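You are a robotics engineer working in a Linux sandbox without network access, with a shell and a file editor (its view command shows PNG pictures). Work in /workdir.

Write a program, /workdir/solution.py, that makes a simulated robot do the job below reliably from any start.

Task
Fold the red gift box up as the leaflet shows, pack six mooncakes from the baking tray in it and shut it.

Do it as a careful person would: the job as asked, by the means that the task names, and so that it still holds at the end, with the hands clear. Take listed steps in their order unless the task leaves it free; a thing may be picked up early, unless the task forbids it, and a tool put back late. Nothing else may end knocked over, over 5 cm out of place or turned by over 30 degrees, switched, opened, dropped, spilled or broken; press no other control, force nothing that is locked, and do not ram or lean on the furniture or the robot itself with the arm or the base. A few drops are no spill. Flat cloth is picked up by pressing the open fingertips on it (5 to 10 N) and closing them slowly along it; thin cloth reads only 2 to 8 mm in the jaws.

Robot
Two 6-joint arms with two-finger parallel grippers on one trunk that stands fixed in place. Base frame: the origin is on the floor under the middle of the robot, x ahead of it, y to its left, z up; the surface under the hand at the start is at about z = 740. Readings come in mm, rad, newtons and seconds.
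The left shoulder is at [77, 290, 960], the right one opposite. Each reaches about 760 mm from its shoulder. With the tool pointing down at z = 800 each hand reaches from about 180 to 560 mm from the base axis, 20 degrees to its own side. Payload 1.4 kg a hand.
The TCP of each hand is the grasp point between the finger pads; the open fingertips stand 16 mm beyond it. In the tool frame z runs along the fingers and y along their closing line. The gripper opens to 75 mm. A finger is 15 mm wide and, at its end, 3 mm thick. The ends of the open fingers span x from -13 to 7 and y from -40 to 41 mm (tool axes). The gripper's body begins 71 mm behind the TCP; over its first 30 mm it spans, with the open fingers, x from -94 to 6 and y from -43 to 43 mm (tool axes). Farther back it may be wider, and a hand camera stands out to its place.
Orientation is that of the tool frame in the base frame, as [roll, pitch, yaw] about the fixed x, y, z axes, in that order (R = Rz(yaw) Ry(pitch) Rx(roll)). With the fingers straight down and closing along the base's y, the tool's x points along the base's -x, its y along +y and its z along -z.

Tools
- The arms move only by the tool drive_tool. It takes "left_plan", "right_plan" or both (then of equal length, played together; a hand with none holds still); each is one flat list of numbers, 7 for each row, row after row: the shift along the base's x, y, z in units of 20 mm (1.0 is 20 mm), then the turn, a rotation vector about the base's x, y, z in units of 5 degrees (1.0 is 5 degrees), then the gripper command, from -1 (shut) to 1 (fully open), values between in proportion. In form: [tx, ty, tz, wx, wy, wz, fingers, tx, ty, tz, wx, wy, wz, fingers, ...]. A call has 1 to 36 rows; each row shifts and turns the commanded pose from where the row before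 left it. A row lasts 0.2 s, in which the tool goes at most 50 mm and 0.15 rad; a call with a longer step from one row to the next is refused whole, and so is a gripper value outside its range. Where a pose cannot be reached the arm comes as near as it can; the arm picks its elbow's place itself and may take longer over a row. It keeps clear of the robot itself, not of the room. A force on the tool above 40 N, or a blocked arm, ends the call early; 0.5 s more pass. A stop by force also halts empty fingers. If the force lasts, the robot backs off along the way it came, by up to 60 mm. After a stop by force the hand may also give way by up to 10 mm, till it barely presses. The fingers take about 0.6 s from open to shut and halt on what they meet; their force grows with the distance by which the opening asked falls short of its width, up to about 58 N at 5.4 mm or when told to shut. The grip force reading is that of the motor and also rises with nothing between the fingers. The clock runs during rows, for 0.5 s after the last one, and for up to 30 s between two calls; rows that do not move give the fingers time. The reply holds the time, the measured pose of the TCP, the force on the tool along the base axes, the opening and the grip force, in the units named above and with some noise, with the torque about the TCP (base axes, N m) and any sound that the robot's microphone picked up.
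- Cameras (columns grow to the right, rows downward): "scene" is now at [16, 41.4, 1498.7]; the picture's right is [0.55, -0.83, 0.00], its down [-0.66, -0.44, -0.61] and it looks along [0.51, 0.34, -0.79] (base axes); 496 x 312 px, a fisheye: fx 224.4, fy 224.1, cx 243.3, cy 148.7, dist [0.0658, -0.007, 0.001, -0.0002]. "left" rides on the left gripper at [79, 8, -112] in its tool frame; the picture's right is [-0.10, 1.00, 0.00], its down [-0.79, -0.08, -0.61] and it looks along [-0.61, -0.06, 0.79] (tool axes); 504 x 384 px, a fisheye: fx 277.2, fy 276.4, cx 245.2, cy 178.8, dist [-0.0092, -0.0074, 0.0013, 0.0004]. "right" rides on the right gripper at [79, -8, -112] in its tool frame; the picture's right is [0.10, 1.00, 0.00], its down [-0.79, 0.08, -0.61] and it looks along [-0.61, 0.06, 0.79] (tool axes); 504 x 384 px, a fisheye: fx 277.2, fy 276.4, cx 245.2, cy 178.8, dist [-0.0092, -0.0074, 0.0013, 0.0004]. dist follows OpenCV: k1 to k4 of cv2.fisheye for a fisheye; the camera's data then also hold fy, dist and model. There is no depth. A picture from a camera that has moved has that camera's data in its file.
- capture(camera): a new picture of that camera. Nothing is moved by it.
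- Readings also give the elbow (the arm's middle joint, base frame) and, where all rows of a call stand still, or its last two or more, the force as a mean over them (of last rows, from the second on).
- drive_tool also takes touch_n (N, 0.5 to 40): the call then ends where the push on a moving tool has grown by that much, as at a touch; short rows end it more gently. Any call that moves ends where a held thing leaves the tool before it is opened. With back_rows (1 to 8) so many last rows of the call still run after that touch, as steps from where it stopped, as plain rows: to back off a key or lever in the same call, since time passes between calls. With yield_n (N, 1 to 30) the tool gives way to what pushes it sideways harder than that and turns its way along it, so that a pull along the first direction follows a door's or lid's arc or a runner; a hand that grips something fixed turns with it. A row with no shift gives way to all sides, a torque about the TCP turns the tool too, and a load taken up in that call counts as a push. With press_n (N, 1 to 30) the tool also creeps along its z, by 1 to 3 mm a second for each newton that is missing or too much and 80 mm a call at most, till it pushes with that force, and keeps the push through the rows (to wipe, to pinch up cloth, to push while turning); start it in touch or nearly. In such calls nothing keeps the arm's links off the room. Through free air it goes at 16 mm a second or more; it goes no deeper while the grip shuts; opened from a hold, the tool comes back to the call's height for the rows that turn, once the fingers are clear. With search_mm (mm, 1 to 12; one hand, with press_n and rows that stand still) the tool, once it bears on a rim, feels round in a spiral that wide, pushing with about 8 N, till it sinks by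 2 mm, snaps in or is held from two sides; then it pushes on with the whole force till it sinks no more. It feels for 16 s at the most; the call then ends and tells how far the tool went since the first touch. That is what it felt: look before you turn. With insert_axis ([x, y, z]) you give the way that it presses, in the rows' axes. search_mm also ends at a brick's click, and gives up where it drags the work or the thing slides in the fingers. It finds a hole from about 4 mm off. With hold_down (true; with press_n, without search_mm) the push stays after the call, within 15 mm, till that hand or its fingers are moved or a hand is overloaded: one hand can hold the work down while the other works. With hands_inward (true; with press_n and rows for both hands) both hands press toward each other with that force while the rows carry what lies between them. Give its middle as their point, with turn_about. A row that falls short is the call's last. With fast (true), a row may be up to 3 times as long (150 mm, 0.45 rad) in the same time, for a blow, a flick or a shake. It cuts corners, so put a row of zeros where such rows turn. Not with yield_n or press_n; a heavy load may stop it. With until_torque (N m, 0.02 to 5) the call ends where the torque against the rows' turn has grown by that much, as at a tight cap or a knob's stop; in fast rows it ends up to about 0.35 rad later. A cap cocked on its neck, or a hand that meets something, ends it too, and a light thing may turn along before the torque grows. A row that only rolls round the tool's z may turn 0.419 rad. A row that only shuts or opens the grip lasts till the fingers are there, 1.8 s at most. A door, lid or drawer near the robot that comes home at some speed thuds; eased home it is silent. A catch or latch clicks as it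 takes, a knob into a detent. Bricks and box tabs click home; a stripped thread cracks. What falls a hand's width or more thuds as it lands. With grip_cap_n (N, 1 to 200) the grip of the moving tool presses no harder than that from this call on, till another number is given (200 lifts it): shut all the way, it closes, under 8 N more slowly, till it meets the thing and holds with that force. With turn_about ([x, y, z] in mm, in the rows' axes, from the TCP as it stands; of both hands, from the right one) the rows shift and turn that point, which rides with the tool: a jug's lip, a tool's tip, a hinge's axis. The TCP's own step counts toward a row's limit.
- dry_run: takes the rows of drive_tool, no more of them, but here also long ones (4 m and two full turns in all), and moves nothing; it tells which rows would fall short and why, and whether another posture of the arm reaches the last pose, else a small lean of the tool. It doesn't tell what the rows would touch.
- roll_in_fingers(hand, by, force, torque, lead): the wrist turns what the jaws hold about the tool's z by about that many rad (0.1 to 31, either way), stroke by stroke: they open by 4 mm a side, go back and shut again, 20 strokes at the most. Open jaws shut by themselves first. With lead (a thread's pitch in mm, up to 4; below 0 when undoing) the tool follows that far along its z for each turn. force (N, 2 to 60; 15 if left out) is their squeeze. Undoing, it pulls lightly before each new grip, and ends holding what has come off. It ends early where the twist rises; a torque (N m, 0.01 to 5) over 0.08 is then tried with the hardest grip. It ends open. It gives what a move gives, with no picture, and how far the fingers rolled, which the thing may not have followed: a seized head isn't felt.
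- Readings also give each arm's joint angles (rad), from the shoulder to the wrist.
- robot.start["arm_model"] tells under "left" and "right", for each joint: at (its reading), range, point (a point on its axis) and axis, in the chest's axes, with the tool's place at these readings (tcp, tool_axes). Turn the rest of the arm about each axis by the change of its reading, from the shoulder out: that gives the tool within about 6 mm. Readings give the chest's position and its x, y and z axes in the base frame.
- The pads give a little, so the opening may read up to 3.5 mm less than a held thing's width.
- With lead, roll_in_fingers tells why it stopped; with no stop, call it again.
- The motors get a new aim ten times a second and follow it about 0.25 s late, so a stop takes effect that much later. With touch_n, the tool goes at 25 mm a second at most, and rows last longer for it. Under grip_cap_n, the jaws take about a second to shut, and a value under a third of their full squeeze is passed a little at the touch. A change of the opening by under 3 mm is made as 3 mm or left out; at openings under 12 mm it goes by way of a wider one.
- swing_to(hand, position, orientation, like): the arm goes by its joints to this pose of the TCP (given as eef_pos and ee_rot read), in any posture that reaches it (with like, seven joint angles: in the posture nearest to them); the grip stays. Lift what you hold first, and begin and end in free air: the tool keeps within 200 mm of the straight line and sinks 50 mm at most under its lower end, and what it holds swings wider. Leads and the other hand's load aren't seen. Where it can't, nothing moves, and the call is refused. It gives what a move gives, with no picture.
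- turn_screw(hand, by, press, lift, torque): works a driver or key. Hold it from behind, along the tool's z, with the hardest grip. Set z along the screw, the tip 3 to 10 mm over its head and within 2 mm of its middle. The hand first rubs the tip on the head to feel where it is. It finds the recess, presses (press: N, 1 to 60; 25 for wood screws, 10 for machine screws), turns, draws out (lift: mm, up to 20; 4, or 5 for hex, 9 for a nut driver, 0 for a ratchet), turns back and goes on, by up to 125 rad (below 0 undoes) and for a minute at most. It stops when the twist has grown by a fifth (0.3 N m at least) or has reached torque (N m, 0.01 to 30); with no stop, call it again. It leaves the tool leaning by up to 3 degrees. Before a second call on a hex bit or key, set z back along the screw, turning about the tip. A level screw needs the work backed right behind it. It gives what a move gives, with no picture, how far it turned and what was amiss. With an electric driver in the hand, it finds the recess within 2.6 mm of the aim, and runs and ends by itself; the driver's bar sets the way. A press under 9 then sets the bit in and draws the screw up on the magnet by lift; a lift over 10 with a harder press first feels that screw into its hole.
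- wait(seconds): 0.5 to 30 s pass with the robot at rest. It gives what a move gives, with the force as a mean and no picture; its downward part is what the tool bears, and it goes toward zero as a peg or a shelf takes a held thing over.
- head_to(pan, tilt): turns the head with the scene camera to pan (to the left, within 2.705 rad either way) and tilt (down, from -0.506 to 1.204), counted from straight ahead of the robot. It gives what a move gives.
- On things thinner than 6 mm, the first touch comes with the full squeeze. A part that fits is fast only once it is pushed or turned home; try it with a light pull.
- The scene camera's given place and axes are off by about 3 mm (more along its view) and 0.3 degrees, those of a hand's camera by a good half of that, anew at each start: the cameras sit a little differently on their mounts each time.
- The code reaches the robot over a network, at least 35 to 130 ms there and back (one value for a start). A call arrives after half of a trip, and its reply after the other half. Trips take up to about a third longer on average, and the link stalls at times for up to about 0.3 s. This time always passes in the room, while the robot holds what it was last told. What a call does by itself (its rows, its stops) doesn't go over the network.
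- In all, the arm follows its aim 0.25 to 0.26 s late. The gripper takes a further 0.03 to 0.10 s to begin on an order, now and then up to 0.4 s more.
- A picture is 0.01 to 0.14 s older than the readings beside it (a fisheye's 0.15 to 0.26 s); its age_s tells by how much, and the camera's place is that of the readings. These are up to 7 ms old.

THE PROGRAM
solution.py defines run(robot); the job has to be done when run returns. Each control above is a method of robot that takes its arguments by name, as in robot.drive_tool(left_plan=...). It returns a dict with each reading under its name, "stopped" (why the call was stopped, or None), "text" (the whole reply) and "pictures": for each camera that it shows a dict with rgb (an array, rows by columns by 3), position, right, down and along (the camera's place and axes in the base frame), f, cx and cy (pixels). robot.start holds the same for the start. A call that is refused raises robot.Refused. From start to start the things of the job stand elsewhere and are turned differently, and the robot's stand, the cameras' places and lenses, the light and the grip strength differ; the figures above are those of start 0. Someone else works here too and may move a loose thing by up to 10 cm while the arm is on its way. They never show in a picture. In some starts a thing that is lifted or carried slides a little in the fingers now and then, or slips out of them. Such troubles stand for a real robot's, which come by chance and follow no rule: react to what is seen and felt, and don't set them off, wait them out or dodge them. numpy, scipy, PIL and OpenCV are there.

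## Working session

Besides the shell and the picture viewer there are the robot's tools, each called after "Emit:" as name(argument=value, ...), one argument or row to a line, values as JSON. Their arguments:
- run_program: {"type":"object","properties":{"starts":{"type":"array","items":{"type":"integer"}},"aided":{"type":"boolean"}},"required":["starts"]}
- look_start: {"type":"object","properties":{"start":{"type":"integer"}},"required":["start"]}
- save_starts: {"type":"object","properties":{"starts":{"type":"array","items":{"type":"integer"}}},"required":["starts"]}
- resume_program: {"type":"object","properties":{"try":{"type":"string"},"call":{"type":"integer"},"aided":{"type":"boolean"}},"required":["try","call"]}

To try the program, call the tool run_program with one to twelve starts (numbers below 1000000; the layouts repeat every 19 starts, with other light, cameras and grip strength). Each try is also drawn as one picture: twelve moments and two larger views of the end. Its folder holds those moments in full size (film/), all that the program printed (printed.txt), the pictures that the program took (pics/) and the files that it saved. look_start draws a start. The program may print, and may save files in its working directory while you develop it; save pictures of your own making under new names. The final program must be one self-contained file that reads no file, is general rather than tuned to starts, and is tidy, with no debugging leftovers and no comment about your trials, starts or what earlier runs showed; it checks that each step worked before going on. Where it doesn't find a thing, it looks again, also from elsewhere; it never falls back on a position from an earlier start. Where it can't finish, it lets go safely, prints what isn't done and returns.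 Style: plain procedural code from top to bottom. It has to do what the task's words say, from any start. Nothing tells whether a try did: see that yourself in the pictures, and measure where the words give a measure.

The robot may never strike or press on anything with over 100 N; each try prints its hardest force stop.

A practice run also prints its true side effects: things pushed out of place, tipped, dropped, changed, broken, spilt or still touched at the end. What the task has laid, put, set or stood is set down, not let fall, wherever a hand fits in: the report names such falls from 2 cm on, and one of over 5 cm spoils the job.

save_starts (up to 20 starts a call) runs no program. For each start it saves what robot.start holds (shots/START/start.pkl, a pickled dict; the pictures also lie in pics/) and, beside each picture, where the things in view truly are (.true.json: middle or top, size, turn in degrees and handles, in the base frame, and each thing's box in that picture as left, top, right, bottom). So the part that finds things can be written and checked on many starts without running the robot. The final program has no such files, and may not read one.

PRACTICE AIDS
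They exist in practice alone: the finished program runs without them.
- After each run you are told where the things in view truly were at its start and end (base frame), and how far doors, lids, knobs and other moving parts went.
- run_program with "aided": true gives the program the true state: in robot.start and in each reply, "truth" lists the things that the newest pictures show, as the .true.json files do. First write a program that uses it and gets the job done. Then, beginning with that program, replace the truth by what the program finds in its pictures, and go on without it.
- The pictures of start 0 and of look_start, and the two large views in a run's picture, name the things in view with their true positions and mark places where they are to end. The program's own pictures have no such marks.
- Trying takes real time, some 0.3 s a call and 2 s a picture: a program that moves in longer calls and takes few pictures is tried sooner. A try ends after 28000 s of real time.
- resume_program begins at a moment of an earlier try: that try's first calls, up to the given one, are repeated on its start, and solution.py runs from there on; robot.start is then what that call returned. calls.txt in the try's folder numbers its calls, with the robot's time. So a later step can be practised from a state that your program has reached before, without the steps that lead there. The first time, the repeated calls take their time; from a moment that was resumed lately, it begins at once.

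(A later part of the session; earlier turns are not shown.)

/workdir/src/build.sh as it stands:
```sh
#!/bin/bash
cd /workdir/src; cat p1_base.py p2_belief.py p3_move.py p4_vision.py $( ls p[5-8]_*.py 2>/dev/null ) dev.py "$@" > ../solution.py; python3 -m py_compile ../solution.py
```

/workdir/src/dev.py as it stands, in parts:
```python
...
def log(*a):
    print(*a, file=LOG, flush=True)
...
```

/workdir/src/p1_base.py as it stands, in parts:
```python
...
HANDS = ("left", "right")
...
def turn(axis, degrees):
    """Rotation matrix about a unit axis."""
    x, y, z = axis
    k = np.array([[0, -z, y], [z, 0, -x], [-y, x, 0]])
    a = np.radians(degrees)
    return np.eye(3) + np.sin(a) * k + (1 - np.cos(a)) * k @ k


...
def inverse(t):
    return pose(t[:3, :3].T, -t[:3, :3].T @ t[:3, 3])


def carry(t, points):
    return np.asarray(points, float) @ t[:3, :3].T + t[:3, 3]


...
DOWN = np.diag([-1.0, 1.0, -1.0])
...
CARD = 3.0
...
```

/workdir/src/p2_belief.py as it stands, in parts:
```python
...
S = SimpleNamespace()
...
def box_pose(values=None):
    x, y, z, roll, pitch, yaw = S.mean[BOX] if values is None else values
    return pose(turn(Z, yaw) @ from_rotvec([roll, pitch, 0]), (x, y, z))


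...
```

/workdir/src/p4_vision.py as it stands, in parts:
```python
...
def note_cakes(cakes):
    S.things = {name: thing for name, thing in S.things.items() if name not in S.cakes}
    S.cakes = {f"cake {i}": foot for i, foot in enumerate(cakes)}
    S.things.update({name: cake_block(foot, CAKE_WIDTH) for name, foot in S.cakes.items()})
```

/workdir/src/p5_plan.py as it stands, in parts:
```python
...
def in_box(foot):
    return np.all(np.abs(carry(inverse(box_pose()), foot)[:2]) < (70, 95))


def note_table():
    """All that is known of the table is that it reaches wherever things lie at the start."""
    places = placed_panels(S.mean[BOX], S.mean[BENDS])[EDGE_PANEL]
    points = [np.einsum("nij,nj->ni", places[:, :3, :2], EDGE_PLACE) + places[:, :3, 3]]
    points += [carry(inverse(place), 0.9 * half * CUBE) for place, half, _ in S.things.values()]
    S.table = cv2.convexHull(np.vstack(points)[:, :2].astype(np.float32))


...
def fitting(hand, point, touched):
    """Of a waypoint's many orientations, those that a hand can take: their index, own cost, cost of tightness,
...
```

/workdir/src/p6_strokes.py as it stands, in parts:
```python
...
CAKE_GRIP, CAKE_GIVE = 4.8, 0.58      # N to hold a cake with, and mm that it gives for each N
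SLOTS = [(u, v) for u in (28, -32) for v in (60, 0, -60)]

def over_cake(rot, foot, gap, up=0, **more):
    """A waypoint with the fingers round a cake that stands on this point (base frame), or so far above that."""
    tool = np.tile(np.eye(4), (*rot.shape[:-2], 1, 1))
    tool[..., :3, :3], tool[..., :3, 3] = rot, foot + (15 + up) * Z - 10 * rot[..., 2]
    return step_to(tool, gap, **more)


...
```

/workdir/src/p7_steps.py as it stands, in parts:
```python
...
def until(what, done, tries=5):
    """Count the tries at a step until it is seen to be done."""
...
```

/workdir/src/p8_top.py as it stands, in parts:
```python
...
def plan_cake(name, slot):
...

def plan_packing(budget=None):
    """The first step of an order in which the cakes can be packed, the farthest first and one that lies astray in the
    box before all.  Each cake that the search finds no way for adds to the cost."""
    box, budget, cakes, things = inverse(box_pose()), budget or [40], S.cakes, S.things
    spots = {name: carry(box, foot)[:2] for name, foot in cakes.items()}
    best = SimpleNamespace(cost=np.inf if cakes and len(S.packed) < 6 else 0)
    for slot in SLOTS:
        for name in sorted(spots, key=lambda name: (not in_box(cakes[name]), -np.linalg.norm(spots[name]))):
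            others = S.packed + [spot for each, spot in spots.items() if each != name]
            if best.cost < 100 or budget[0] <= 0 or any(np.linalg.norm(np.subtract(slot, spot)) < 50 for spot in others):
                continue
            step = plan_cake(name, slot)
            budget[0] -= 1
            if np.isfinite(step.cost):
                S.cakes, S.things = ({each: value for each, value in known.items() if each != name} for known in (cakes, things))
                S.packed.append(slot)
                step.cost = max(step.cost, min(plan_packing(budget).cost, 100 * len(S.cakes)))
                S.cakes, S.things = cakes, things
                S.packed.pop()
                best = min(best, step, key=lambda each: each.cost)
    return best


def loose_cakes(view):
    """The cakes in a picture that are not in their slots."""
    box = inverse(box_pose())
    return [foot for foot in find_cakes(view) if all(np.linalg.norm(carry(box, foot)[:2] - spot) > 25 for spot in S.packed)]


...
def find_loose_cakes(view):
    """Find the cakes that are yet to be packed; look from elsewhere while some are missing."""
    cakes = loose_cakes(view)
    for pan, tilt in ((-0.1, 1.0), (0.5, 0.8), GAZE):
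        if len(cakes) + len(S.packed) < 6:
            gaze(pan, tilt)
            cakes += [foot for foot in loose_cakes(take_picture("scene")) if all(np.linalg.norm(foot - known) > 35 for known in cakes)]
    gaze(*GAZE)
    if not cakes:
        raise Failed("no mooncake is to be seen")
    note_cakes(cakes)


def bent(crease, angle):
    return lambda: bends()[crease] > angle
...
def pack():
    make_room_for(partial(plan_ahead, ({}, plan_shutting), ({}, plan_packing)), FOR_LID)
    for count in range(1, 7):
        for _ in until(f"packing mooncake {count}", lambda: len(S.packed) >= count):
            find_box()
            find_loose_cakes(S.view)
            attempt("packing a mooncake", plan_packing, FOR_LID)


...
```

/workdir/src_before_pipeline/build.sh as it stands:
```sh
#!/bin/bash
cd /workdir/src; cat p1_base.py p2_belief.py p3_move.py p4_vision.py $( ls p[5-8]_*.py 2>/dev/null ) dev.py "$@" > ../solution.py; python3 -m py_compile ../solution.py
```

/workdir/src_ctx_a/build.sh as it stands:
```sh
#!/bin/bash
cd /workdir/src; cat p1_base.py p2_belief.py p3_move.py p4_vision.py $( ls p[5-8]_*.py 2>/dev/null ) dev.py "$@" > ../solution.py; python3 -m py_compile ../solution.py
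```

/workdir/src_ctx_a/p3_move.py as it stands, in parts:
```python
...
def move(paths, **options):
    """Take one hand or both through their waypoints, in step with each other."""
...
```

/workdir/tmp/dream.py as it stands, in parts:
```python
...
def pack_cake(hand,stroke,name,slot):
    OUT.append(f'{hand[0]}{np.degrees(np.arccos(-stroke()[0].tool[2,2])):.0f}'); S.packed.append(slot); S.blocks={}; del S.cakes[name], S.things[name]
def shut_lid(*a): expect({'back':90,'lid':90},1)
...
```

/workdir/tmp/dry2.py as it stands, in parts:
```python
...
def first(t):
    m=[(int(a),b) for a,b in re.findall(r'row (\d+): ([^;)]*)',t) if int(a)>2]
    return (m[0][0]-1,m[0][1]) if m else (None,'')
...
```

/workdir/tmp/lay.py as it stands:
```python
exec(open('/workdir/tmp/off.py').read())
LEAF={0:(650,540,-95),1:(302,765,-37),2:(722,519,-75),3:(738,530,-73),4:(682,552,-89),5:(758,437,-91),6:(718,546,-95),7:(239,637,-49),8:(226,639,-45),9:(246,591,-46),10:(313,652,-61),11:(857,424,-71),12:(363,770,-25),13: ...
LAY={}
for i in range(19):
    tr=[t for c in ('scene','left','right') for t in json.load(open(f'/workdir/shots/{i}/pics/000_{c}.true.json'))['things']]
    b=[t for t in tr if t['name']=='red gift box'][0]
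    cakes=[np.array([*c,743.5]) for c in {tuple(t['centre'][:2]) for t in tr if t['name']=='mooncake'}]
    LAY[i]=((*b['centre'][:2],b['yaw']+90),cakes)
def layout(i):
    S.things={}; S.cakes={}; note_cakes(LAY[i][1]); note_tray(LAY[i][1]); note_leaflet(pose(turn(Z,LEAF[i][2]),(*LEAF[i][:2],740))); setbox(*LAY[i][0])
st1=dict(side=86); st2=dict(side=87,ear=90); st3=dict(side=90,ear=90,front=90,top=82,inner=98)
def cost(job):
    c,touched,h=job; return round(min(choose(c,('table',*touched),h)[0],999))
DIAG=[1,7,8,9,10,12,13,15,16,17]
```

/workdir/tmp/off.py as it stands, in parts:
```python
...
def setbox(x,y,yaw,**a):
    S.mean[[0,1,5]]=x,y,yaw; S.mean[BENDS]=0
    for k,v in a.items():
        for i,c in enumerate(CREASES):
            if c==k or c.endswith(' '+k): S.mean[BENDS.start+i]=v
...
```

```bash
cd /workdir/tmp; cat > m10.py <<'E'
exec(open('/workdir/tmp/lay.py').read())
packing=dict(side=90,ear=90,front=90,top=82,inner=98,back=33,wing=100,flap=49)
S.packed=[]; layout(10); S.things={}
def leans(hand,foot,gap,touched,up=0):
    out=''
    for lean in range(-48,57,4):
        rots=np.array([turn(Z,yaw)@turn(Y,-lean)@DOWN for yaw in range(0,360,10)])
        n=len(fitting(hand,over_cake(rots,foot,gap,up),touched)[0]); out+=('|' if lean==0 else '')+(str(min(n,9)) if n else '.')
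    return out
for place in ((390,120,38),(390,120,25),(360,100,30)):
    setbox(*place,**packing); print(place)
    for s in SLOTS: print('  ',s,*[h[0]+leans(h,carry(box_pose(),(*s,3)),55,('table','floor')) for h in HANDS])
E
python3 m10.py
```

```text
(390, 120, 38)
   (28, 60) l..1122379998|87899978531121. r..11111.....|......36642121.
   (28, 0) l.......79999|99999999999999. r.......11...|.....899976677.
   (28, -60) l............|.1257999631111. r.......1111.|.....366311111.
   (-32, 60) l....34566555|3311...1....... r............|..11...1.......
   (-32, 0) l.......99999|9999998742..11. r........1..1|159977531......
   (-32, -60) l..2112244443|311...144341... r............|1221...........
(390, 120, 25)
   (28, 60) l..1223369998|88799988621111. r............|......16632111.
   (28, 0) l.......49999|99999999999998. r.......1....|.....999987786.
   (28, -60) l............|..257999732111. r........2222|2...5788621111.
   (-32, 60) l....34466655|4321..1........ r............|......1........
   (-32, 0) l.......99999|999897654...11. r.......11212|349886422...11.
   (-32, -60) l..2333355555|3321..34331.... r............|4321..1........
(360, 100, 30)
   (28, 60) l..2222279988|88899977411111. r.......111..|.....579741111.
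   (28, 0) l.......79999|99999999999998. r.......23335|55799999999997.
   (28, -60) l............|.1348999741111. r...111123445|56799999831111.
   (-32, 60) l...234566654|4.............. r..1222222222|3.......1.1....
   (-32, 0) l......199999|99996765311.11. r.......33347|99995431....11.
   (-32, -60) l..2222345433|322...154231... r.........154|4321...1.......
```

```bash
cd /workdir/src; python3 - <<'E'
s=open('p8_top.py').read()
a=s.index('def plan_packing'); b=s.index('def loose_cakes')
s=s[:a]+'''def plan_packing(cakes=None, budget=None):
    """The first step of a way to fill the slots in their order, with the farthest cakes first.  A cake that no hand
    can carry to a slot in one go is set down in the box's middle on its way."""
    known, packed, budget = S.cakes, S.packed, budget or [40]
    cakes, box = known if cakes is None else cakes, box_pose()
    spots = {name: carry(inverse(box), foot)[:2] for name, foot in cakes.items()}
    astray = [name for name in cakes if in_box(cakes[name])]

    def free(slot, name):
        return all(np.linalg.norm(np.subtract(slot, spot)) > 50 for spot in packed + [spots[each] for each in spots if each != name])
    moves = [(name, slot) for slot in SLOTS for name in astray or sorted(cakes, key=lambda name: -np.linalg.norm(spots[name])) if free(slot, name)]
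    moves = [move for move in moves if astray or move[1] == moves[0][1]]
    moves += [(name, WAYSIDE) for name, _ in moves if not astray and free(WAYSIDE, name)]
    best = SimpleNamespace(cost=np.inf if moves else 0)
    for name, slot in moves:
        if best.cost < 100 or budget[0] <= 0:
            break
        budget[0] -= 1
        note_cakes(cakes)
        step = plan_cake(name, slot)
        if np.isfinite(step.cost):
            left = {each: carry(box, (*slot, CARD)) if each == name else foot for each, foot in cakes.items() if each != name or slot == WAYSIDE}
            S.packed = packed + [slot] * (slot != WAYSIDE)
            step.cost = max(step.cost + 5 * (slot == WAYSIDE), min(plan_packing(left, budget).cost, 100 * len(left)))
            S.packed, best = packed, min(best, step, key=lambda each: each.cost)
    note_cakes(known)
    return best


'''+s[b:]
s=s.replace('''    S.packed.append(slot)
    del S.cakes[name], S.things[name]
''','''    S.packed += [slot] * (slot != WAYSIDE)
    note_cakes({**{each: foot for each, foot in S.cakes.items() if each != name}, **({name: carry(box_pose(), (*slot, CARD))} if slot == WAYSIDE else {})})
''')
s=s.replace('    note_cakes(cakes)\n\n\ndef bent','    note_cakes({f"cake {i}": foot for i, foot in enumerate(cakes)})\n\n\ndef bent')
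s=s.replace('for _ in until(f"packing mooncake {count}", lambda: len(S.packed) >= count):','for _ in until(f"packing mooncake {count}", lambda: len(S.packed) >= count, 6):')
open('p8_top.py','w').write(s)
def sub(f,a,b,n=1):
    s=open(f).read(); assert s.count(a)>=1,(f,a); open(f,'w').write(s.replace(a,b) if n==0 else s.replace(a,b,n))
sub('p4_vision.py','S.cakes = {f"cake {i}": foot for i, foot in enumerate(cakes)}','S.cakes = dict(cakes)')
sub('p6_strokes.py','SLOTS = [(u, v) for u in (28, -32) for v in (60, 0, -60)]','SLOTS, WAYSIDE = [(-32, 60), (-32, -60), (28, 60), (28, -60), (28, 0), (-32, 0)], (18, 0)')
sub('../tmp/lay.py','note_cakes(LAY[i][1])','note_cakes({f"cake {k}": f for k, f in enumerate(LAY[i][1])})')
sub('../tmp/dream.py','''S.packed.append(slot); S.blocks={}; del S.cakes[name], S.things[name]''','''S.packed += [slot] * (slot != WAYSIDE); note_cakes({**{each: foot for each, foot in S.cakes.items() if each != name}, **({name: carry(box_pose(), (*slot, CARD))} if slot == WAYSIDE else {})})''')
E
./build.sh; cd ../tmp; cat > m10.py <<'E'
exec(open('/workdir/tmp/lay.py').read())
packing=dict(side=90,ear=90,front=90,top=82,inner=98,back=33,wing=100,flap=49)
ALL=list(SLOTS)
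for i in map(int,sys.argv[1:]):
  for place in ((390,120,38),(385,160,38)) if i!=12 else ((390,170,38),(370,200,38)):
    row=[]
    for order in ((0,1,2,3,4,5),(0,1,5,2,3,4),(0,1,2,5,4,3),(0,2,1,4,3,5),(0,1,2,4,3,5)):
        SLOTS=[ALL[k] for k in order]
        S.packed=[]; layout(i); note_table(); setbox(*place,**packing); b=[40]; row.append(f'{plan_packing(None,b).cost:.0f}/{40-b[0]}')
    print(i,place,row,flush=True)
E
(OMP_NUM_THREADS=1 timeout 570 python3 m10.py 9 5 17 1 > d1.txt 2>&1 &  OMP_NUM_THREADS=1 timeout 570 python3 m10.py 10 12 16 > d2.txt 2>&1; wait); cat d1.txt d2.txt
```

```text
9 (390, 120, 38) ['18/16', '18/17', '18/16', '18/15', '18/16']
9 (385, 160, 38) ['18/16', '18/17', '18/16', '18/15', '18/16']
5 (390, 120, 38) ['15/10', '15/10', '15/10', '15/10', '15/10']
5 (385, 160, 38) ['18/11', '15/11', '18/11', '18/10', '18/11']
17 (390, 120, 38) ['25/11', '25/12', '25/11', '25/10', '25/11']
17 (385, 160, 38) ['20/9', '27/9', '20/9', '17/9', '20/9']
1 (390, 120, 38) ['18/12', '18/12', '18/12', '18/11', '18/12']
1 (385, 160, 38) ['18/11', '16/11', '18/11', '18/10', '18/11']
10 (390, 120, 38) ['20/15', '18/15', '27/15', '18/14', '18/15']
10 (385, 160, 38) ['20/15', '18/15', '26/15', '18/14', '18/15']
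12 (390, 170, 38) ['22/11', '22/10', '22/11', '22/11', '22/10']
12 (370, 200, 38) ['18/10', '20/10', '18/10', '18/10', '18/10']
16 (390, 120, 38) ['15/9', '15/9', '16/9', '17/9', '15/9']
16 (385, 160, 38) ['18/9', '18/9', '18/9', '18/9', '18/9']
```

```bash
cd /workdir/src; sed -i 's/^SLOTS, WAYSIDE = .*/SLOTS, WAYSIDE = [(-32, 60), (28, 60), (-32, -60), (28, 0), (28, -60), (-32, 0)], (18, 0)/' p6_strokes.py; ./build.sh; head -c 600 ../solution.py; grep -n "OMP\|setNumThreads" ../solution.py; python3 -m pyflakes ../solution.py 2>&1 | head
```

```text
"""Fold the red gift box, pack six mooncakes from the tray in it and shut it.

Lengths are in mm.  The box frame has its origin on the table under the middle of the box's
floor, u (x) toward the lid, v (y) to the left and z up.  Poses are 4 x 4 matrices.
"""
from functools import partial
from itertools import repeat
from types import SimpleNamespace

import cv2
import numpy as np
from scipy.ndimage import gaussian_filter, map_coordinates
from scipy.spatial.distance import cdist
from scipy.spatial.transform import Rotation

HANDS = ("left", "right")
TABLE = 740.0
X, Y, Z = np.eye(3)
CUBE = np.a
python3.13: No module named pyflakes
```

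Emit:
run_program(
  starts=[3,7,1,13],
  aided=true,
)

```text
start 3: the program ran to its end; ended at 1007 s after 533 calls; force stops 1, the hardest at 40 N; side effects: none; picture: runs/080_start3/film.png
truly, at the start (base frame, mm): red gift box middle [357.0, 171.0, 741.0], turned -82.0 degrees; mooncake middle [305.0, -79.0, 756.0], turned 96.0 degrees; red gift box inside top [359.0, 171.0, 743.0], turned -82.0 degrees; mooncake middle [394.0, -149.0, 756.0], turned 147.0 degrees; mooncake middle [464.0, -61.0, 756.0], turned 164.0 degrees; mooncake middle [473.0, -140.0, 756.0], turned -179.0 degrees; mooncake middle [385.0, -70.0, 756.0], turned 130.0 degrees; mooncake middle [314.0, -158.0, 756.0], turned 113.0 degrees; red gift box front wall middle [257.0, 156.0, 741.0], turned to -0.0 degrees (shut 90.0, open 0.0); red gift box wall top middle [229.0, 152.0, 741.0], turned to -0.0 degrees (shut 90.0, open 0.0); red gift box inner wall middle [202.0, 148.0, 741.0], turned to -0.0 degrees (shut 90.0, open 0.0); red gift box right front ear middle [274.0, 31.0, 741.0], turned to -0.0 degrees (shut 90.0, open 0.0); red gift box right side middle [375.0, 46.0, 741.0], turned to 0.0 degrees (shut 90.0, open 0.0); red gift box back wall middle [457.0, 186.0, 741.0], turned to -0.0 degrees (shut 90.0, open 0.0); red gift box left front ear middle [237.0, 281.0, 741.0], turned to -0.0 degrees (shut 90.0, open 0.0); red gift box left side middle [339.0, 296.0, 741.0], turned to 0.0 degrees (shut 90.0, open 0.0)
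truly, at the end (base frame, mm): red gift box middle [425.0, 123.0, 742.0], turned -64.0 degrees; mooncake middle [309.0, -95.0, 756.0], turned 100.0 degrees; red gift box inside top [426.0, 123.0, 743.0], turned -64.0 degrees; mooncake middle [401.0, -161.0, 756.0], turned 151.0 degrees; mooncake middle [467.0, -69.0, 756.0], turned 168.0 degrees; mooncake middle [480.0, -147.0, 756.0], turned -175.0 degrees; mooncake middle [388.0, -82.0, 756.0], turned 134.0 degrees; mooncake middle [322.0, -174.0, 756.0], turned 117.0 degrees; red gift box left side middle [379.0, 216.0, 766.0], turned to 83.7 degrees (shut 90.0, open 0.0); baking tray middle [395.0, -122.0, 746.0], turned -80.0 degrees; red gift box left back ear middle [470.0, 261.0, 766.0], turned to -1.7 degrees (shut 90.0, open 0.0); red gift box left front ear middle [300.0, 159.0, 768.0], turned to 36.4 degrees (shut 90.0, open 0.0); yellow t-shirt middle [616.0, -312.0, 752.0], its own corners (two of the hem, then the upper outer ends) [[491.0, -241.0, 742.0], [504.0, -238.0, 752.0], [592.0, -322.0, 756.0], [597.0, -338.0, 745.0]], the middle of its top edge [518.0, -383.0, 749.0], 25% lying open; red gift box left lid wing middle [555.0, 314.0, 742.0], turned to 1.4 degrees (shut 90.0, open 0.0); red gift box right front ear middle [395.0, 19.0, 773.0], turned to 92.9 degrees (shut 90.0, open 0.0); red gift box front wall middle [334.0, 78.0, 745.0], turned to 7.2 degrees (shut 90.0, open 0.0)
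truly, parts that move: red gift box front wall turns from 90 (shut) to 0 (open) degrees: -0 at the start, -11.7 to 57.3 on the way, 7.2 at the end; red gift box wall top turns from 90 (shut) to 0 (open) degrees: -0 at the start, -0 to 8.7 on the way, 1.1 at the end; red gift box inner wall turns from 90 (shut) to 0 (open) degrees: -0 at the start, -0 to 5.8 on the way, 1.2 at the end; red gift box right front ear turns from 90 (shut) to 0 (open) degrees: -0 at the start, -25.1 to 167.6 on the way, 92.9 at the end; red gift box right side turns from 90 (shut) to 0 (open) degrees: 0 at the start, 0 to 145.2 on the way, 74.2 at the end; red gift box back wall turns from 90 (shut) to 0 (open) degrees: -0 at the start, -6.6 to 11.2 on the way, -0 at the end; red gift box left front ear turns from 90 (shut) to 0 (open) degrees: -0 at the start, -30.8 to 50.8 on the way, 36.4 at the end; red gift box left side turns from 90 (shut) to 0 (open) degrees: 0 at the start, 0 to 147.3 on the way, 83.7 at the end
folding the left back ear: a stroke was cut short

start 7: the program ran to its end; ended at 498 s after 145 calls; force stops 0; side effects: none; picture: runs/080_start7/film.png
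truly, at the start (base frame, mm): red gift box middle [279.0, 132.0, 741.0], turned -36.0 degrees; mooncake middle [444.0, -21.0, 756.0], turned 172.0 degrees; red gift box inside top [280.0, 133.0, 743.0], turned -36.0 degrees; mooncake middle [391.0, -81.0, 756.0], turned 138.0 degrees; mooncake middle [497.0, 38.0, 756.0], turned -154.0 degrees; mooncake middle [451.0, -134.0, 756.0], turned 155.0 degrees; mooncake middle [557.0, -15.0, 756.0], turned -137.0 degrees; mooncake middle [504.0, -74.0, 756.0], turned -171.0 degrees; red gift box back wall middle [338.0, 214.0, 741.0], turned to -0.0 degrees (shut 90.0, open 0.0); red gift box right front ear middle [322.0, -25.0, 741.0], turned to -0.0 degrees (shut 90.0, open 0.0); red gift box right back ear middle [440.0, 140.0, 741.0], turned to 0.0 degrees (shut 90.0, open 0.0); red gift box lid middle [394.0, 292.0, 741.0], turned to 0.0 degrees (shut 90.0, open 0.0); red gift box right side middle [382.0, 58.0, 741.0], turned to 0.0 degrees (shut 90.0, open 0.0); red gift box right lid wing middle [490.0, 227.0, 741.0], turned to 0.0 degrees (shut 90.0, open 0.0); red gift box left back ear middle [235.0, 287.0, 741.0], turned to 0.0 degrees (shut 90.0, open 0.0); red gift box inner wall middle [188.0, 4.0, 741.0], turned to -0.0 degrees (shut 90.0, open 0.0)
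truly, at the end (base frame, mm): red gift box middle [404.0, 241.0, 742.0], turned -54.0 degrees; mooncake middle [444.0, -22.0, 756.0], turned 172.0 degrees; red gift box inside top [405.0, 242.0, 743.0], turned -54.0 degrees; mooncake middle [391.0, -82.0, 756.0], turned 138.0 degrees; mooncake middle [498.0, 38.0, 756.0], turned -154.0 degrees; mooncake middle [451.0, -135.0, 756.0], turned 155.0 degrees; mooncake middle [557.0, -15.0, 756.0], turned -137.0 degrees; mooncake middle [504.0, -75.0, 756.0], turned -171.0 degrees; red gift box left side middle [330.0, 343.0, 746.0], turned to 11.3 degrees (shut 90.0, open 0.0); red gift box left back ear middle [412.0, 402.0, 747.0], turned to 0.6 degrees (shut 90.0, open 0.0); red gift box left front ear middle [247.0, 283.0, 746.0], turned to 0.1 degrees (shut 90.0, open 0.0); gift box leaflet middle [239.0, 638.0, 873.0], turned -49.0 degrees; red gift box left lid wing middle [499.0, 452.0, 742.0], turned to 1.4 degrees (shut 90.0, open 0.0); red gift box back wall middle [486.0, 300.0, 742.0], turned to -0.0 degrees (shut 90.0, open 0.0); red gift box front wall middle [322.0, 182.0, 742.0], turned to 0.9 degrees (shut 90.0, open 0.0); red gift box wall top middle [299.0, 166.0, 742.0], turned to -0.0 degrees (shut 90.0, open 0.0)
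truly, parts that move: red gift box back wall turns from 90 (shut) to 0 (open) degrees: -0 at the start, -0 to 10.7 on the way, -0 at the end; red gift box right front ear turns from 90 (shut) to 0 (open) degrees: -0 at the start, -0 to 1.4 on the way, 0.9 at the end; red gift box right back ear turns from 90 (shut) to 0 (open) degrees: 0 at the start, 0 to 0.4 on the way, 0.3 at the end; red gift box lid turns from 90 (shut) to 0 (open) degrees: 0 at the start, 0 to 0 on the way, 0 at the end; red gift box right side turns from 90 (shut) to 0 (open) degrees: 0 at the start, 0 to 36.1 on the way, 16.4 at the end; red gift box right lid wing turns from 90 (shut) to 0 (open) degrees: 0 at the start, 0 to 0 on the way, 0 at the end; red gift box left back ear turns from 90 (shut) to 0 (open) degrees: 0 at the start, 0 to 0.7 on the way, 0.6 at the end; red gift box inner wall turns from 90 (shut) to 0 (open) degrees: -0 at the start, -0 to -0 on the way, -0 at the end
folding the left side: no pose of the hands fits
folding the left side: no pose of the hands fits
folding the left side: no pose of the hands fits
folding the left side: no pose of the hands fits
folding the left side: no pose of the hands fits

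start 1: the program ran to its end; ended at 1093 s after 507 calls; force stops 1, the hardest at 40 N; side effects: none; picture: runs/080_start1/film.png
truly, at the start (base frame, mm): red gift box middle [365.0, 271.0, 741.0], turned -74.0 degrees; mooncake middle [495.0, -54.0, 756.0], turned -115.0 degrees; red gift box inside top [366.0, 272.0, 743.0], turned -74.0 degrees; mooncake middle [454.0, 15.0, 756.0], turned -81.0 degrees; mooncake middle [523.0, 56.0, 756.0], turned -64.0 degrees; mooncake middle [564.0, -13.0, 756.0], turned -98.0 degrees; mooncake middle [605.0, -82.0, 756.0], turned -132.0 degrees; mooncake middle [536.0, -122.0, 756.0], turned -149.0 degrees; red gift box right side middle [399.0, 150.0, 741.0], turned to 0.0 degrees (shut 90.0, open 0.0); red gift box right front ear middle [300.0, 122.0, 741.0], turned to -0.0 degrees (shut 90.0, open 0.0); red gift box front wall middle [267.0, 244.0, 741.0], turned to -0.0 degrees (shut 90.0, open 0.0); red gift box wall top middle [240.0, 236.0, 741.0], turned to -0.0 degrees (shut 90.0, open 0.0); red gift box inner wall middle [214.0, 229.0, 741.0], turned to -0.0 degrees (shut 90.0, open 0.0); red gift box right back ear middle [496.0, 178.0, 741.0], turned to 0.0 degrees (shut 90.0, open 0.0); red gift box back wall middle [462.0, 299.0, 741.0], turned to -0.0 degrees (shut 90.0, open 0.0); red gift box left side middle [330.0, 393.0, 741.0], turned to 0.0 degrees (shut 90.0, open 0.0)
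truly, at the end (base frame, mm): red gift box middle [403.0, 206.0, 751.0], turned -77.0 degrees; mooncake middle [496.0, -55.0, 756.0], turned -115.0 degrees; red gift box inside top [405.0, 206.0, 752.0], turned -77.0 degrees; mooncake middle [455.0, 14.0, 756.0], turned -81.0 degrees; mooncake middle [524.0, 55.0, 756.0], turned -64.0 degrees; mooncake middle [564.0, -14.0, 756.0], turned -98.0 degrees; mooncake middle [605.0, -83.0, 756.0], turned -132.0 degrees; mooncake middle [536.0, -124.0, 756.0], turned -149.0 degrees; red gift box left side middle [375.0, 312.0, 774.0], turned to 71.5 degrees (shut 90.0, open 0.0); red gift box left front ear middle [310.0, 268.0, 774.0], turned to 89.9 degrees (shut 90.0, open 0.0); red gift box left back ear middle [473.0, 331.0, 787.0], turned to 8.9 degrees (shut 90.0, open 0.0); red gift box inner wall middle [287.0, 178.0, 806.0], turned to 13.7 degrees (shut 90.0, open 0.0); red gift box wall top middle [294.0, 180.0, 779.0], turned to 19.7 degrees (shut 90.0, open 0.0); red gift box front wall middle [312.0, 184.0, 759.0], turned to 51.4 degrees (shut 90.0, open 0.0); red gift box back wall middle [501.0, 229.0, 757.0], turned to -14.2 degrees (shut 90.0, open 0.0); red gift box right front ear middle [342.0, 106.0, 774.0], turned to 78.0 degrees (shut 90.0, open 0.0)
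truly, parts that move: red gift box right side turns from 90 (shut) to 0 (open) degrees: 0 at the start, 0 to 146.5 on the way, 62.8 at the end; red gift box right front ear turns from 90 (shut) to 0 (open) degrees: -0 at the start, -27.9 to 161.8 on the way, 78 at the end; red gift box front wall turns from 90 (shut) to 0 (open) degrees: -0 at the start, -0 to 90.7 on the way, 51.4 at the end; red gift box wall top turns from 90 (shut) to 0 (open) degrees: -0 at the start, -0.9 to 97.5 on the way, 19.7 at the end; red gift box inner wall turns from 90 (shut) to 0 (open) degrees: -0 at the start, -0 to 106.8 on the way, 13.7 at the end; red gift box right back ear turns from 90 (shut) to 0 (open) degrees: 0 at the start, -27.9 to 156.2 on the way, 87.6 at the end; red gift box back wall turns from 90 (shut) to 0 (open) degrees: -0 at the start, -61.7 to 39.9 on the way, -14.2 at the end; red gift box left side turns from 90 (shut) to 0 (open) degrees: 0 at the start, 0 to 141.4 on the way, 71.5 at the end
lifting the right side: a stroke was cut short
rolling the front wall: a stroke was cut short
folding the back wall: the box has moved

start 13: the program ran to its end; ended at 767 s after 373 calls; force stops 1, the hardest at 50 N; side effects: giftbox front is still touched; giftbox inner is still touched; giftbox left side is still touched; picture: runs/080_start13/film.png
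truly, at the start (base frame, mm): red gift box middle [252.0, 163.0, 741.0], turned -54.0 degrees; mooncake middle [496.0, -74.0, 756.0], turned -81.0 degrees; red gift box inside top [254.0, 164.0, 743.0], turned -54.0 degrees; mooncake middle [443.0, -133.0, 756.0], turned -98.0 degrees; mooncake middle [503.0, -187.0, 756.0], turned -132.0 degrees; mooncake middle [383.0, -80.0, 756.0], turned -64.0 degrees; mooncake middle [556.0, -127.0, 756.0], turned -115.0 degrees; mooncake middle [437.0, -20.0, 756.0], turned -47.0 degrees; red gift box right side middle [326.0, 60.0, 741.0], turned to 0.0 degrees (shut 90.0, open 0.0); red gift box front wall middle [170.0, 104.0, 741.0], turned to -0.0 degrees (shut 90.0, open 0.0); red gift box right front ear middle [243.0, 1.0, 741.0], turned to -0.0 degrees (shut 90.0, open 0.0); red gift box wall top middle [148.0, 88.0, 741.0], turned to -0.0 degrees (shut 90.0, open 0.0); red gift box inner wall middle [125.0, 72.0, 741.0], turned to -0.0 degrees (shut 90.0, open 0.0); red gift box right back ear middle [408.0, 119.0, 741.0], turned to 0.0 degrees (shut 90.0, open 0.0); red gift box back wall middle [335.0, 222.0, 741.0], turned to -0.0 degrees (shut 90.0, open 0.0); red gift box left side middle [179.0, 265.0, 741.0], turned to 0.0 degrees (shut 90.0, open 0.0)
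truly, at the end (base frame, mm): red gift box middle [399.0, 221.0, 742.0], turned -53.0 degrees; mooncake middle [497.0, -74.0, 756.0], turned -81.0 degrees; red gift box inside top [401.0, 222.0, 743.0], turned -53.0 degrees; mooncake middle [443.0, -134.0, 756.0], turned -98.0 degrees; mooncake middle [503.0, -187.0, 756.0], turned -132.0 degrees; mooncake middle [384.0, -80.0, 756.0], turned -64.0 degrees; mooncake middle [437.0, -21.0, 756.0], turned -47.0 degrees; red gift box left side middle [338.0, 302.0, 766.0], turned to 90.2 degrees (shut 90.0, open 0.0); red gift box inner wall middle [351.0, 185.0, 769.0], turned to 59.0 degrees (shut 90.0, open 0.0); red gift box front wall middle [338.0, 175.0, 767.0], turned to 88.6 degrees (shut 90.0, open 0.0); red gift box right front ear middle [384.0, 120.0, 766.0], turned to 89.5 degrees (shut 90.0, open 0.0); red gift box wall top middle [340.0, 177.0, 791.0], turned to 96.6 degrees (shut 90.0, open 0.0); red gift box left back ear middle [414.0, 325.0, 766.0], turned to 87.8 degrees (shut 90.0, open 0.0); red gift box left front ear middle [297.0, 235.0, 766.0], turned to 89.5 degrees (shut 90.0, open 0.0); red gift box right side middle [460.0, 140.0, 767.0], turned to 90.3 degrees (shut 90.0, open 0.0); red gift box back wall middle [480.0, 282.0, 742.0], turned to -0.0 degrees (shut 90.0, open 0.0)
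truly, parts that move: red gift box right side turns from 90 (shut) to 0 (open) degrees: 0 at the start, 0 to 146 on the way, 90.3 at the end; red gift box front wall turns from 90 (shut) to 0 (open) degrees: -0 at the start, -0 to 91.3 on the way, 88.6 at the end; red gift box right front ear turns from 90 (shut) to 0 (open) degrees: -0 at the start, -27.3 to 164 on the way, 89.5 at the end; red gift box wall top turns from 90 (shut) to 0 (open) degrees: -0 at the start, -0 to 96.6 on the way, 96.6 at the end; red gift box inner wall turns from 90 (shut) to 0 (open) degrees: -0 at the start, -0 to 59 on the way, 59 at the end; red gift box right back ear turns from 90 (shut) to 0 (open) degrees: 0 at the start, -12.3 to 161.1 on the way, 91.3 at the end; red gift box back wall turns from 90 (shut) to 0 (open) degrees: -0 at the start, -5.8 to 11 on the way, -0 at the end; red gift box left side turns from 90 (shut) to 0 (open) degrees: 0 at the start, 0 to 146.9 on the way, 90.2 at the end
```

```bash
cat > /workdir/v.sh <<'E'
#!/bin/bash
# v.sh dir [from-call] [to-call] [width]: full log between calls;  v.sh dir s : summary
f=/workdir/runs/$1/log.txt
if [ "$2" = s ]; then grep -E '^(DONE|TROUBLE|MOVE|FAILED|FINISHED|[A-Za-z]*Error|Failed|Interrupted)|look scene.*OFF' $f | sed -E 's/ +/ /g; s/\|.*(DONE|$)//; s/n=[0-9]+ //; s/chi=[0-9]+ //; s/([0-9])\.[0-9]{3,}/\1/g' | cut -c1-${3:-110}
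else awk -v a=$2 -v b=$3 '{ if (match($0,/^#[0-9]+/)) n=substr($0,2,RLENGTH-1)+0; if (n>=a && n<=b) print }' $f | sed -E 's/\.[0-9]([] ])/\1/g; s/\. / /g; s/\.\]/]/g; s/ +/ /g; s/\[ /[/g; s/ \]/]/g' | cut -c1-${4:-170}; fi
E
chmod +x /workdir/v.sh; cd /workdir; for d in 080_start3 080_start7; do echo "== $d"; ./v.sh $d s; done
```

```text
== 080_start3
DONE STAGE survey call 16 t 33 
#32 look scene ok=1.00 mis=508 box [355.6 170.8 8. ] err [-1.4 -0.2 -0. ] OFF ls=6/12 
DONE lifting the left side call 32 t 70 
#48 look scene ok=1.00 mis=506 box [355. 169.8 8. ] err [-2. -1.2 -0. ] OFF ls=11/17 
DONE lifting the right side call 48 t 109 
#79 look scene ok=0.93 mis=523 box [356.9 167.1 7.8] err [-1.1 -0.9 -0.2] OFF lfe=-0/-14 lbe=0/-14 
DONE folding the left side up call 79 t 158 
#108 look scene ok=0.92 mis=515 box [356.6 167.4 7.9] err [-1.4 -1.6 -0.1] OFF lfe=-2/-14 lbe=1/-14 
#135 look scene ok=0.92 mis=522 box [356.6 167. 8. ] err [-1.4 -2. 0. ] OFF lfe=-3/-14 lbe=0/-14 
DONE folding the right side up call 135 t 253 
DONE STAGE fold_sides call 135 t 253 
TROUBLE a stroke was cut short
#165 look scene ok=0.91 mis=513 box [354.8 165.6 7.7] err [-1.2 -1.4 -0.3] OFF lfe=-5/-14 lbe=89/-1 
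DONE folding the left back ear in call 165 t 301 
#196 look scene ok=0.87 mis=526 box [353.1 165.3 6.6] err [-0.9 -0.7 -0.4] OFF lfe=-5/-14 lbe=89/-1 
DONE folding the right back ear in call 196 t 356 
#244 look scene ok=0.91 mis=518 box [364.8 161.1 1.9] err [-3.2 0.1 -0.1] OFF lfe=91/24 lbe=89/-2 
DONE folding the left front ear in call 244 t 435 
#272 look scene ok=0.91 mis=517 box [364.2 160.7 2. ] err [-3.8 -0.3 -0. ] OFF lfe=91/24 lbe=76/-2 
DONE folding the right front ear in call 272 t 493 
DONE STAGE fold_ears call 272 t 493 
MOVE [364. 160.6 2. ] [385 170 35] inf 0.0
#281 look scene ok=0.97 mis=520 box [384.2 162.7 33.3] err [-3.8 -0.3 -0.7] OFF lfe=90/24 lbe=76/-2 
#292 look scene ok=0.93 mis=521 box [387.5 162.2 32.6] err [-4.5 0.2 -0.4] OFF ls=77/67 lfe=90/49 lbe=76/-2 
#295 look scene ok=0.93 mis=161 box [388.8 161.7 32.6] err [-3.2 -0.3 -0.4] OFF ls=72/67 lfe=91/49 lbe=76/-2 r
#302 look scene ok=1.00 mis=272 box [393.4 156. 32.1] err [-3.6 1. -0.9] OFF lfe=91/42 lbe=76/-2 rfe=89/94 
#331 look scene ok=0.97 mis=506 box [393.7 154. 32.3] err [-3.3 -1. -0.7] OFF front=13/8 lfe=91/36 lbe=76/-2 
#342 look scene ok=0.94 mis=519 box [397.2 152.5 31.3] err [-3.8 -0.5 -0.7] OFF ls=74/68 lfe=91/51 lbe=76/-2 
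#345 look scene ok=0.96 mis=119 box [397.5 152.3 31.3] err [-3.5 -0.7 -0.7] OFF top=-3/1 lfe=91/51 lbe=76/-2 r
#352 look scene ok=1.00 mis=218 box [403.3 145.8 30.9] err [-2.7 -0.2 -0.1] OFF top=-3/3 lfe=92/49 lbe=76/-2 r
#381 look scene ok=0.95 mis=510 box [402.7 143.7 31.1] err [-3.3 -1.3 0.1] OFF front=14/10 lfe=92/40 lbe=76/-2
#392 look scene ok=0.93 mis=523 box [404.8 142.6 30.3] err [-4.2 -1.4 -0.7] OFF ls=73/68 lfe=92/48 lbe=76/-2 
#395 look scene ok=0.95 mis=83 box [405.1 142.6 30.4] err [-3.9 -1.4 -0.6] OFF top=-5/1 lfe=92/48 lbe=76/-2 rf
#402 look scene ok=0.96 mis=174 box [413. 137.1 29.6] err [ 0. 0.1 -1.4] OFF front=-3/2 top=-5/1 lfe=93/48 lbe
#432 look scene ok=0.96 mis=513 box [408.9 134.9 30. ] err [-3.1 -2.1 -0. ] OFF front=14/10 lfe=92/47 lbe=76/-
#443 look scene ok=0.94 mis=515 box [413.3 134.6 28.7] err [-3.7 -1.4 -0.3] OFF ls=76/71 lfe=92/39 lbe=76/-2 
#446 look scene ok=0.95 mis=80 box [413.5 134.4 28.7] err [-3.5 -1.6 -0.3] OFF top=-6/0 inner=7/0 lfe=93/39 lb
#453 look scene ok=0.73 mis=170 box [413.2 125.8 28.5] err [-7.8 -5.2 -0.5] OFF front=15/1 top=-7/1 inner=7/0 
#483 look scene ok=0.97 mis=506 box [414.6 126.3 26.8] err [-4.4 -2.7 -0.2] OFF lfe=93/37 lbe=77/-2 rfe=86/77 
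#494 look scene ok=0.94 mis=514 box [418.1 124.9 25.7] err [-3.9 -2.1 -0.3] OFF top=-6/1 ls=75/70 lfe=93/40 lb
#497 look scene ok=0.97 mis=70 box [418.6 124.6 25.6] err [-3.4 -2.4 -0.4] OFF top=-6/1 inner=5/1 lfe=93/40 lb
#504 look scene ok=0.97 mis=139 box [425. 120.6 24.8] err [ 1. -0.4 -1.2] OFF front=-5/1 top=-6/1 inner=5/1 lf
#533 look scene ok=0.82 mis=542 box [421.6 120.6 25.4] err [-3.4 -2.4 -0.6] OFF front=11/7 lfe=93/36 lbe=77/-2
FAILED
== 080_start7
DONE STAGE survey call 18 t 34 
MOVE [270. 136.8 54.7] [350 230 35] inf 46
DONE lifting the left side call 42 t 117 
MOVE [329.5 208.4 52.4] [390 250 35] inf 49
MOVE [330.4 198.4 34.5] [390 250 35] inf 3
DONE lifting the right side call 72 t 186 
TROUBLE no pose of the hands fits
#80 look scene ok=0.69 mis=472 box [402.3 251.1 36.3] err [-1.7 8.1 0.3] OFF ls=16/5 
TROUBLE no pose of the hands fits
#98 look scene ok=0.76 mis=459 box [402.1 250.8 36.4] err [-1.9 8.8 0.4] OFF ls=11/4 
TROUBLE no pose of the hands fits
#116 look scene ok=0.75 mis=452 box [402.4 250.6 36.2] err [-1.6 8.6 0.2] OFF ls=11/4 
TROUBLE no pose of the hands fits
#134 look scene ok=0.72 mis=457 box [402.4 250.4 36.2] err [-1.6 8.4 0.2] OFF ls=12/5 
TROUBLE no pose of the hands fits
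FAILED
```

```bash
cd /workdir; ./v.sh 080_start3 49 166 190 | grep -v "^   place" | awk '!/tip/ || /\] \[[0-9]/ || /force|block/' | sed -E 's/box=\[[^]]*\]//; s/ gap [0-9. ]*\|/ |/' | head -n 75
```

```text
#50 look right n=141 ok=0.98 chi=9 mis=1027 box [356 170 8] err [-1 -0 0] | rs=12
#54 look left n=111 ok=1.00 chi=1 mis=1384 box [356 169 8] err [-1 -1 0] | rs=12
#56 t=124 l tip [-2 150 3] e [-2 3 2] [15] F [-1 5 1] |  ls=16 rs=12 
#57 t=125 l tip [-2 147 14] e [-2 5 3] [30] F [2 6 0] |  ls=29 rs=12 
#58 t=126 l tip [-1 143 20] e [-3 11 0] [46] F [1 10 0] |  ls=38 rs=12 
#59 t=126 l tip [-1 142 20] e [-3 12 3] [46] F [-5 9 5] |  ls=40 rs=12 
#60 t=127 l tip [-1 142 20] e [-4 13 5] [46] F [-2 12 5] |  ls=40 rs=12 
#61 t=128 l tip [-0 103 35] e [-4 -13 14] [62] F [3 4 -2] |  ls=93 rs=12 
#62 t=129 l tip [-0 99 35] e [-5 -9 6] [77] F [-4 2 1] |  ls=100 rs=12 
#63 t=130 l tip [0 98 35] e [-4 -3 3] [93] F [-0 3 -0] |  ls=102 rs=12 
#64 t=130 l tip [0 94 33] e [-3 2 1] [108] F [3 5 -0] |  ls=108 rs=12 
#65 t=131 l tip [0 87 30] e [-3 3 -0] [124] F [-0 5 2] |  ls=120 rs=12 
#66 t=132 l tip [0 80 25] e [-3 4 -1] [139] F [0 5 4] |  ls=136 rs=12 lbe=-2 lfe=-2 
#67 t=133 l tip [-0 78 23] e [-3 10 3] [155] F [-0 8 10] |  ls=140 rs=12 lbe=-9 lfe=-9 
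#68 t=133 l tip [-0 77 22] e [-4 12 1] [155] F [0 8 11] |  ls=143 rs=12 lbe=-18 lfe=-18 
#69 t=134 l tip [-0 76 21] e [-4 14 -0] [155] F [-1 8 10] |  ls=145 rs=12 lbe=-23 lfe=-23 
#70 t=135 l tip [-0 75 20] e [-4 15 -2] [155] F [-0 10 12] |  ls=146 rs=12 lbe=-27 lfe=-27 
#71 t=136 l tip [-0 75 20] e [-4 15 -3] [155] F [-1 9 11] |  ls=147 rs=12 lbe=-28 lfe=-28 
#72 t=136 l tip [0 75 20] e [-5 15 -3] [155] F [-2 9 10] |  ls=147 rs=12 lbe=-28 lfe=-28 
wait  ls=147 rs=12 lbe=-31 lfe=-31
#74 t=149 l tip [-2 118 105] e [-2 1 -1] [88] F [-0 -0 -3] |  rs=12 ls=88 lfe=-14 lbe=-14 
 alt 523 0.93 -> 517 0.93 {'left back ear': 20}
#79 look scene n=220 ok=0.93 chi=0 mis=523 box [356 167 7] err [-1 -0 -0] OFF lfe=-0/-14 lbe=0/-14 | lfe=-14 ls=88 lbe=-14
 alt 1696 0.92 -> 1696 0.92 {}
#76 look left n=159 ok=0.92 chi=5 mis=1696 box [356 167 7] err [-1 -0 -0] OFF lfe=-1/-14 lbe=0/-14 | rs=12
DONE folding the left side up call 79 t 158 | ls=88 lfe=-14 lbe=-14
===== folding the right side
PLAN 0 sweep r (0, -151) z[0 0 -0]x[-1 -0 0] hold ((0, 66),) z[0 0 -1]x[-1 0 0]
#81 look left n=110 ok=0.95 chi=1 mis=1782 box [356 167 7] err [-1 -0 -0] OFF lfe=-1/-14 lbe=0/-14 | rs=12
#85 look right n=95 ok=0.94 chi=1 mis=1010 box [357 165 7] err [-0 -2 -0] OFF lfe=-1/-14 lbe=1/-14 | rs=12
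#87 t=174 r tip [2 -149 5] e [2 -2 4] [13] F [-5 -8 2] |  rs=13 
#88 t=175 r tip [2 -149 8] e [2 -6 -1] [29] F [1 -6 -2] |  rs=15 
#89 t=175 r tip [2 -148 9] e [4 -6 1] [29] F [6 -4 -1] |  rs=18 
#90 t=176 r tip [3 -145 17] e [6 -12 -0] [44] F [-0 -8 -1] |  rs=28 
#91 t=177 r tip [3 -145 17] e [8 -13 1] [44] F [5 -10 2] |  rs=28 
#92 t=178 r tip [3 -145 16] e [10 -14 1] [44] F [4 -9 2] |  rs=27 
#93 t=178 r tip [1 -98 47] e [9 20 25] [60] F [-3 -4 -0] |  rs=97 
#94 t=179 r tip [-1 -75 52] e [7 33 26] [76] F [-3 -1 1] |  rs=45 
#95 t=180 r tip [-5 -84 42] e [1 25 15] [76] F [0 1 0] |  rs=45 
#96 t=181 r tip [-3 -87 33] e [0 13 5] [92] F [-3 -1 1] |  rs=45 
#97 t=181 r tip [0 -86 31] e [1 6 2] [108] F [-2 -1 1] |  rs=45 
#98 t=182 r tip [-2 -81 25] e [-0 3 -1] [123] F [-5 -2 0] |  rs=45 
#99 t=183 r tip [-3 -76 19] e [-2 0 -4] [139] F [-2 -1 0] |  rs=45 
#100 t=184 r tip [-0 -70 11] e [-2 -1 -7] [155] F [-4 -4 1] |  rs=45 
#101 t=184 r tip [2 -67 17] e [0 -0 -2] [155] F [0 -0 -1] |  rs=45 
wait  rs=45
#103 t=197 r tip [-2 -115 103] e [-2 2 -3] [88] F [-1 1 -2] |  rs=45 
 alt 515 0.92 -> 510 0.93 {'left back ear': 20}
#108 look scene n=218 ok=0.92 chi=25 mis=515 box [356 167 7] err [-1 -1 -0] OFF lfe=-2/-14 lbe=1/-14 | 
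 alt 941 0.87 -> 941 0.87 {}
#105 look right n=107 ok=0.87 chi=2 mis=941 box [356 167 7] err [-1 -1 -0] OFF lfe=-2/-14 lbe=0/-14 | rs=45
===== folding the right side
PLAN 0 sweep r (0, -151) z[-0 0 -0]x[-1 -0 0] hold ((0, 66),) z[0 0 -1]x[-1 0 0]
#110 look left n=105 ok=0.94 chi=1 mis=1789 box [356 167 7] err [-1 -1 -0] OFF lfe=-2/-14 lbe=0/-14 | rs=45
#114 look right n=85 ok=0.94 chi=0 mis=827 box [357 167 7] err [-0 -1 -0] OFF lfe=-3/-14 lbe=0/-14 | rs=45
#116 t=222 r tip [2 -131 26] e [2 1 4] [48] F [-3 -3 1] |  rs=51 
#117 t=223 r tip [2 -113 36] e [2 8 5] [63] F [-4 -5 -0] |  rs=76 
#118 t=224 r tip [2 -110 36] e [4 1 1] [78] F [-4 -5 1] |  rs=81 
#119 t=224 r tip [2 -105 37] e [5 -3 0] [94] F [-3 -4 1] |  rs=88 
#120 t=225 r tip [2 -96 36] e [6 -4 1] [109] F [-1 -5 1] |  rs=101 
#121 t=226 r tip [2 -84 32] e [7 -1 0] [124] F [-0 -3 2] |  rs=121 
#122 t=227 r tip [1 -76 27] e [8 -1 1] [140] F [-1 -6 3] |  rs=135 
#123 t=227 r tip [1 -74 26] e [9 -4 8] [155] F [-2 -7 6] |  rs=138 rbe=-5 rfe=-5 
#124 t=228 r tip [1 -72 25] e [10 -3 7] [155] F [0 -6 9] |  rs=140 rbe=-10 rfe=-10 
#125 t=229 r tip [1 -72 24] e [10 -2 6] [155] F [2 -5 8] |  rs=142 rbe=-15 rfe=-15 
#126 t=230 r tip [1 -71 24] e [10 -1 6] [155] F [-1 -6 11] |  rs=143 rbe=-18 rfe=-18 
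#127 t=230 r tip [1 -71 23] e [10 -0 6] [155] F [3 -3 10] |  rs=144 rbe=-20 rfe=-20 
#128 t=231 r tip [1 -70 23] e [10 0 6] [155] F [3 -3 10] |  rs=144 rbe=-21 rfe=-21 
wait  rs=145 rbe=-25 rfe=-25
#130 t=244 r tip [-3 -116 102] e [-3 1 -4] [88] F [-0 -0 -2] |  rs=86 rbe=-11 rfe=-11 
 alt 522 0.92 -> 517 0.93 {'left back ear': 20}
#135 look scene n=282 ok=0.92 chi=0 mis=522 box [356 167 8] err [-1 -2 0] OFF lfe=-3/-14 lbe=0/-14 | 
 alt 1028 0.83 -> 1028 0.83 {}
#132 look right n=146 ok=0.83 chi=0 mis=1028 box [356 166 8] err [-1 -2 0] OFF lfe=-4/-14 lbe=0/-14 rs=91/86 rfe=2/-11 rbe=1/-11 | rs=86 rbe=-11 rfe=-11
DONE folding the right side up call 135 t 253 | ls=88 lfe=-14 lbe=-14
```

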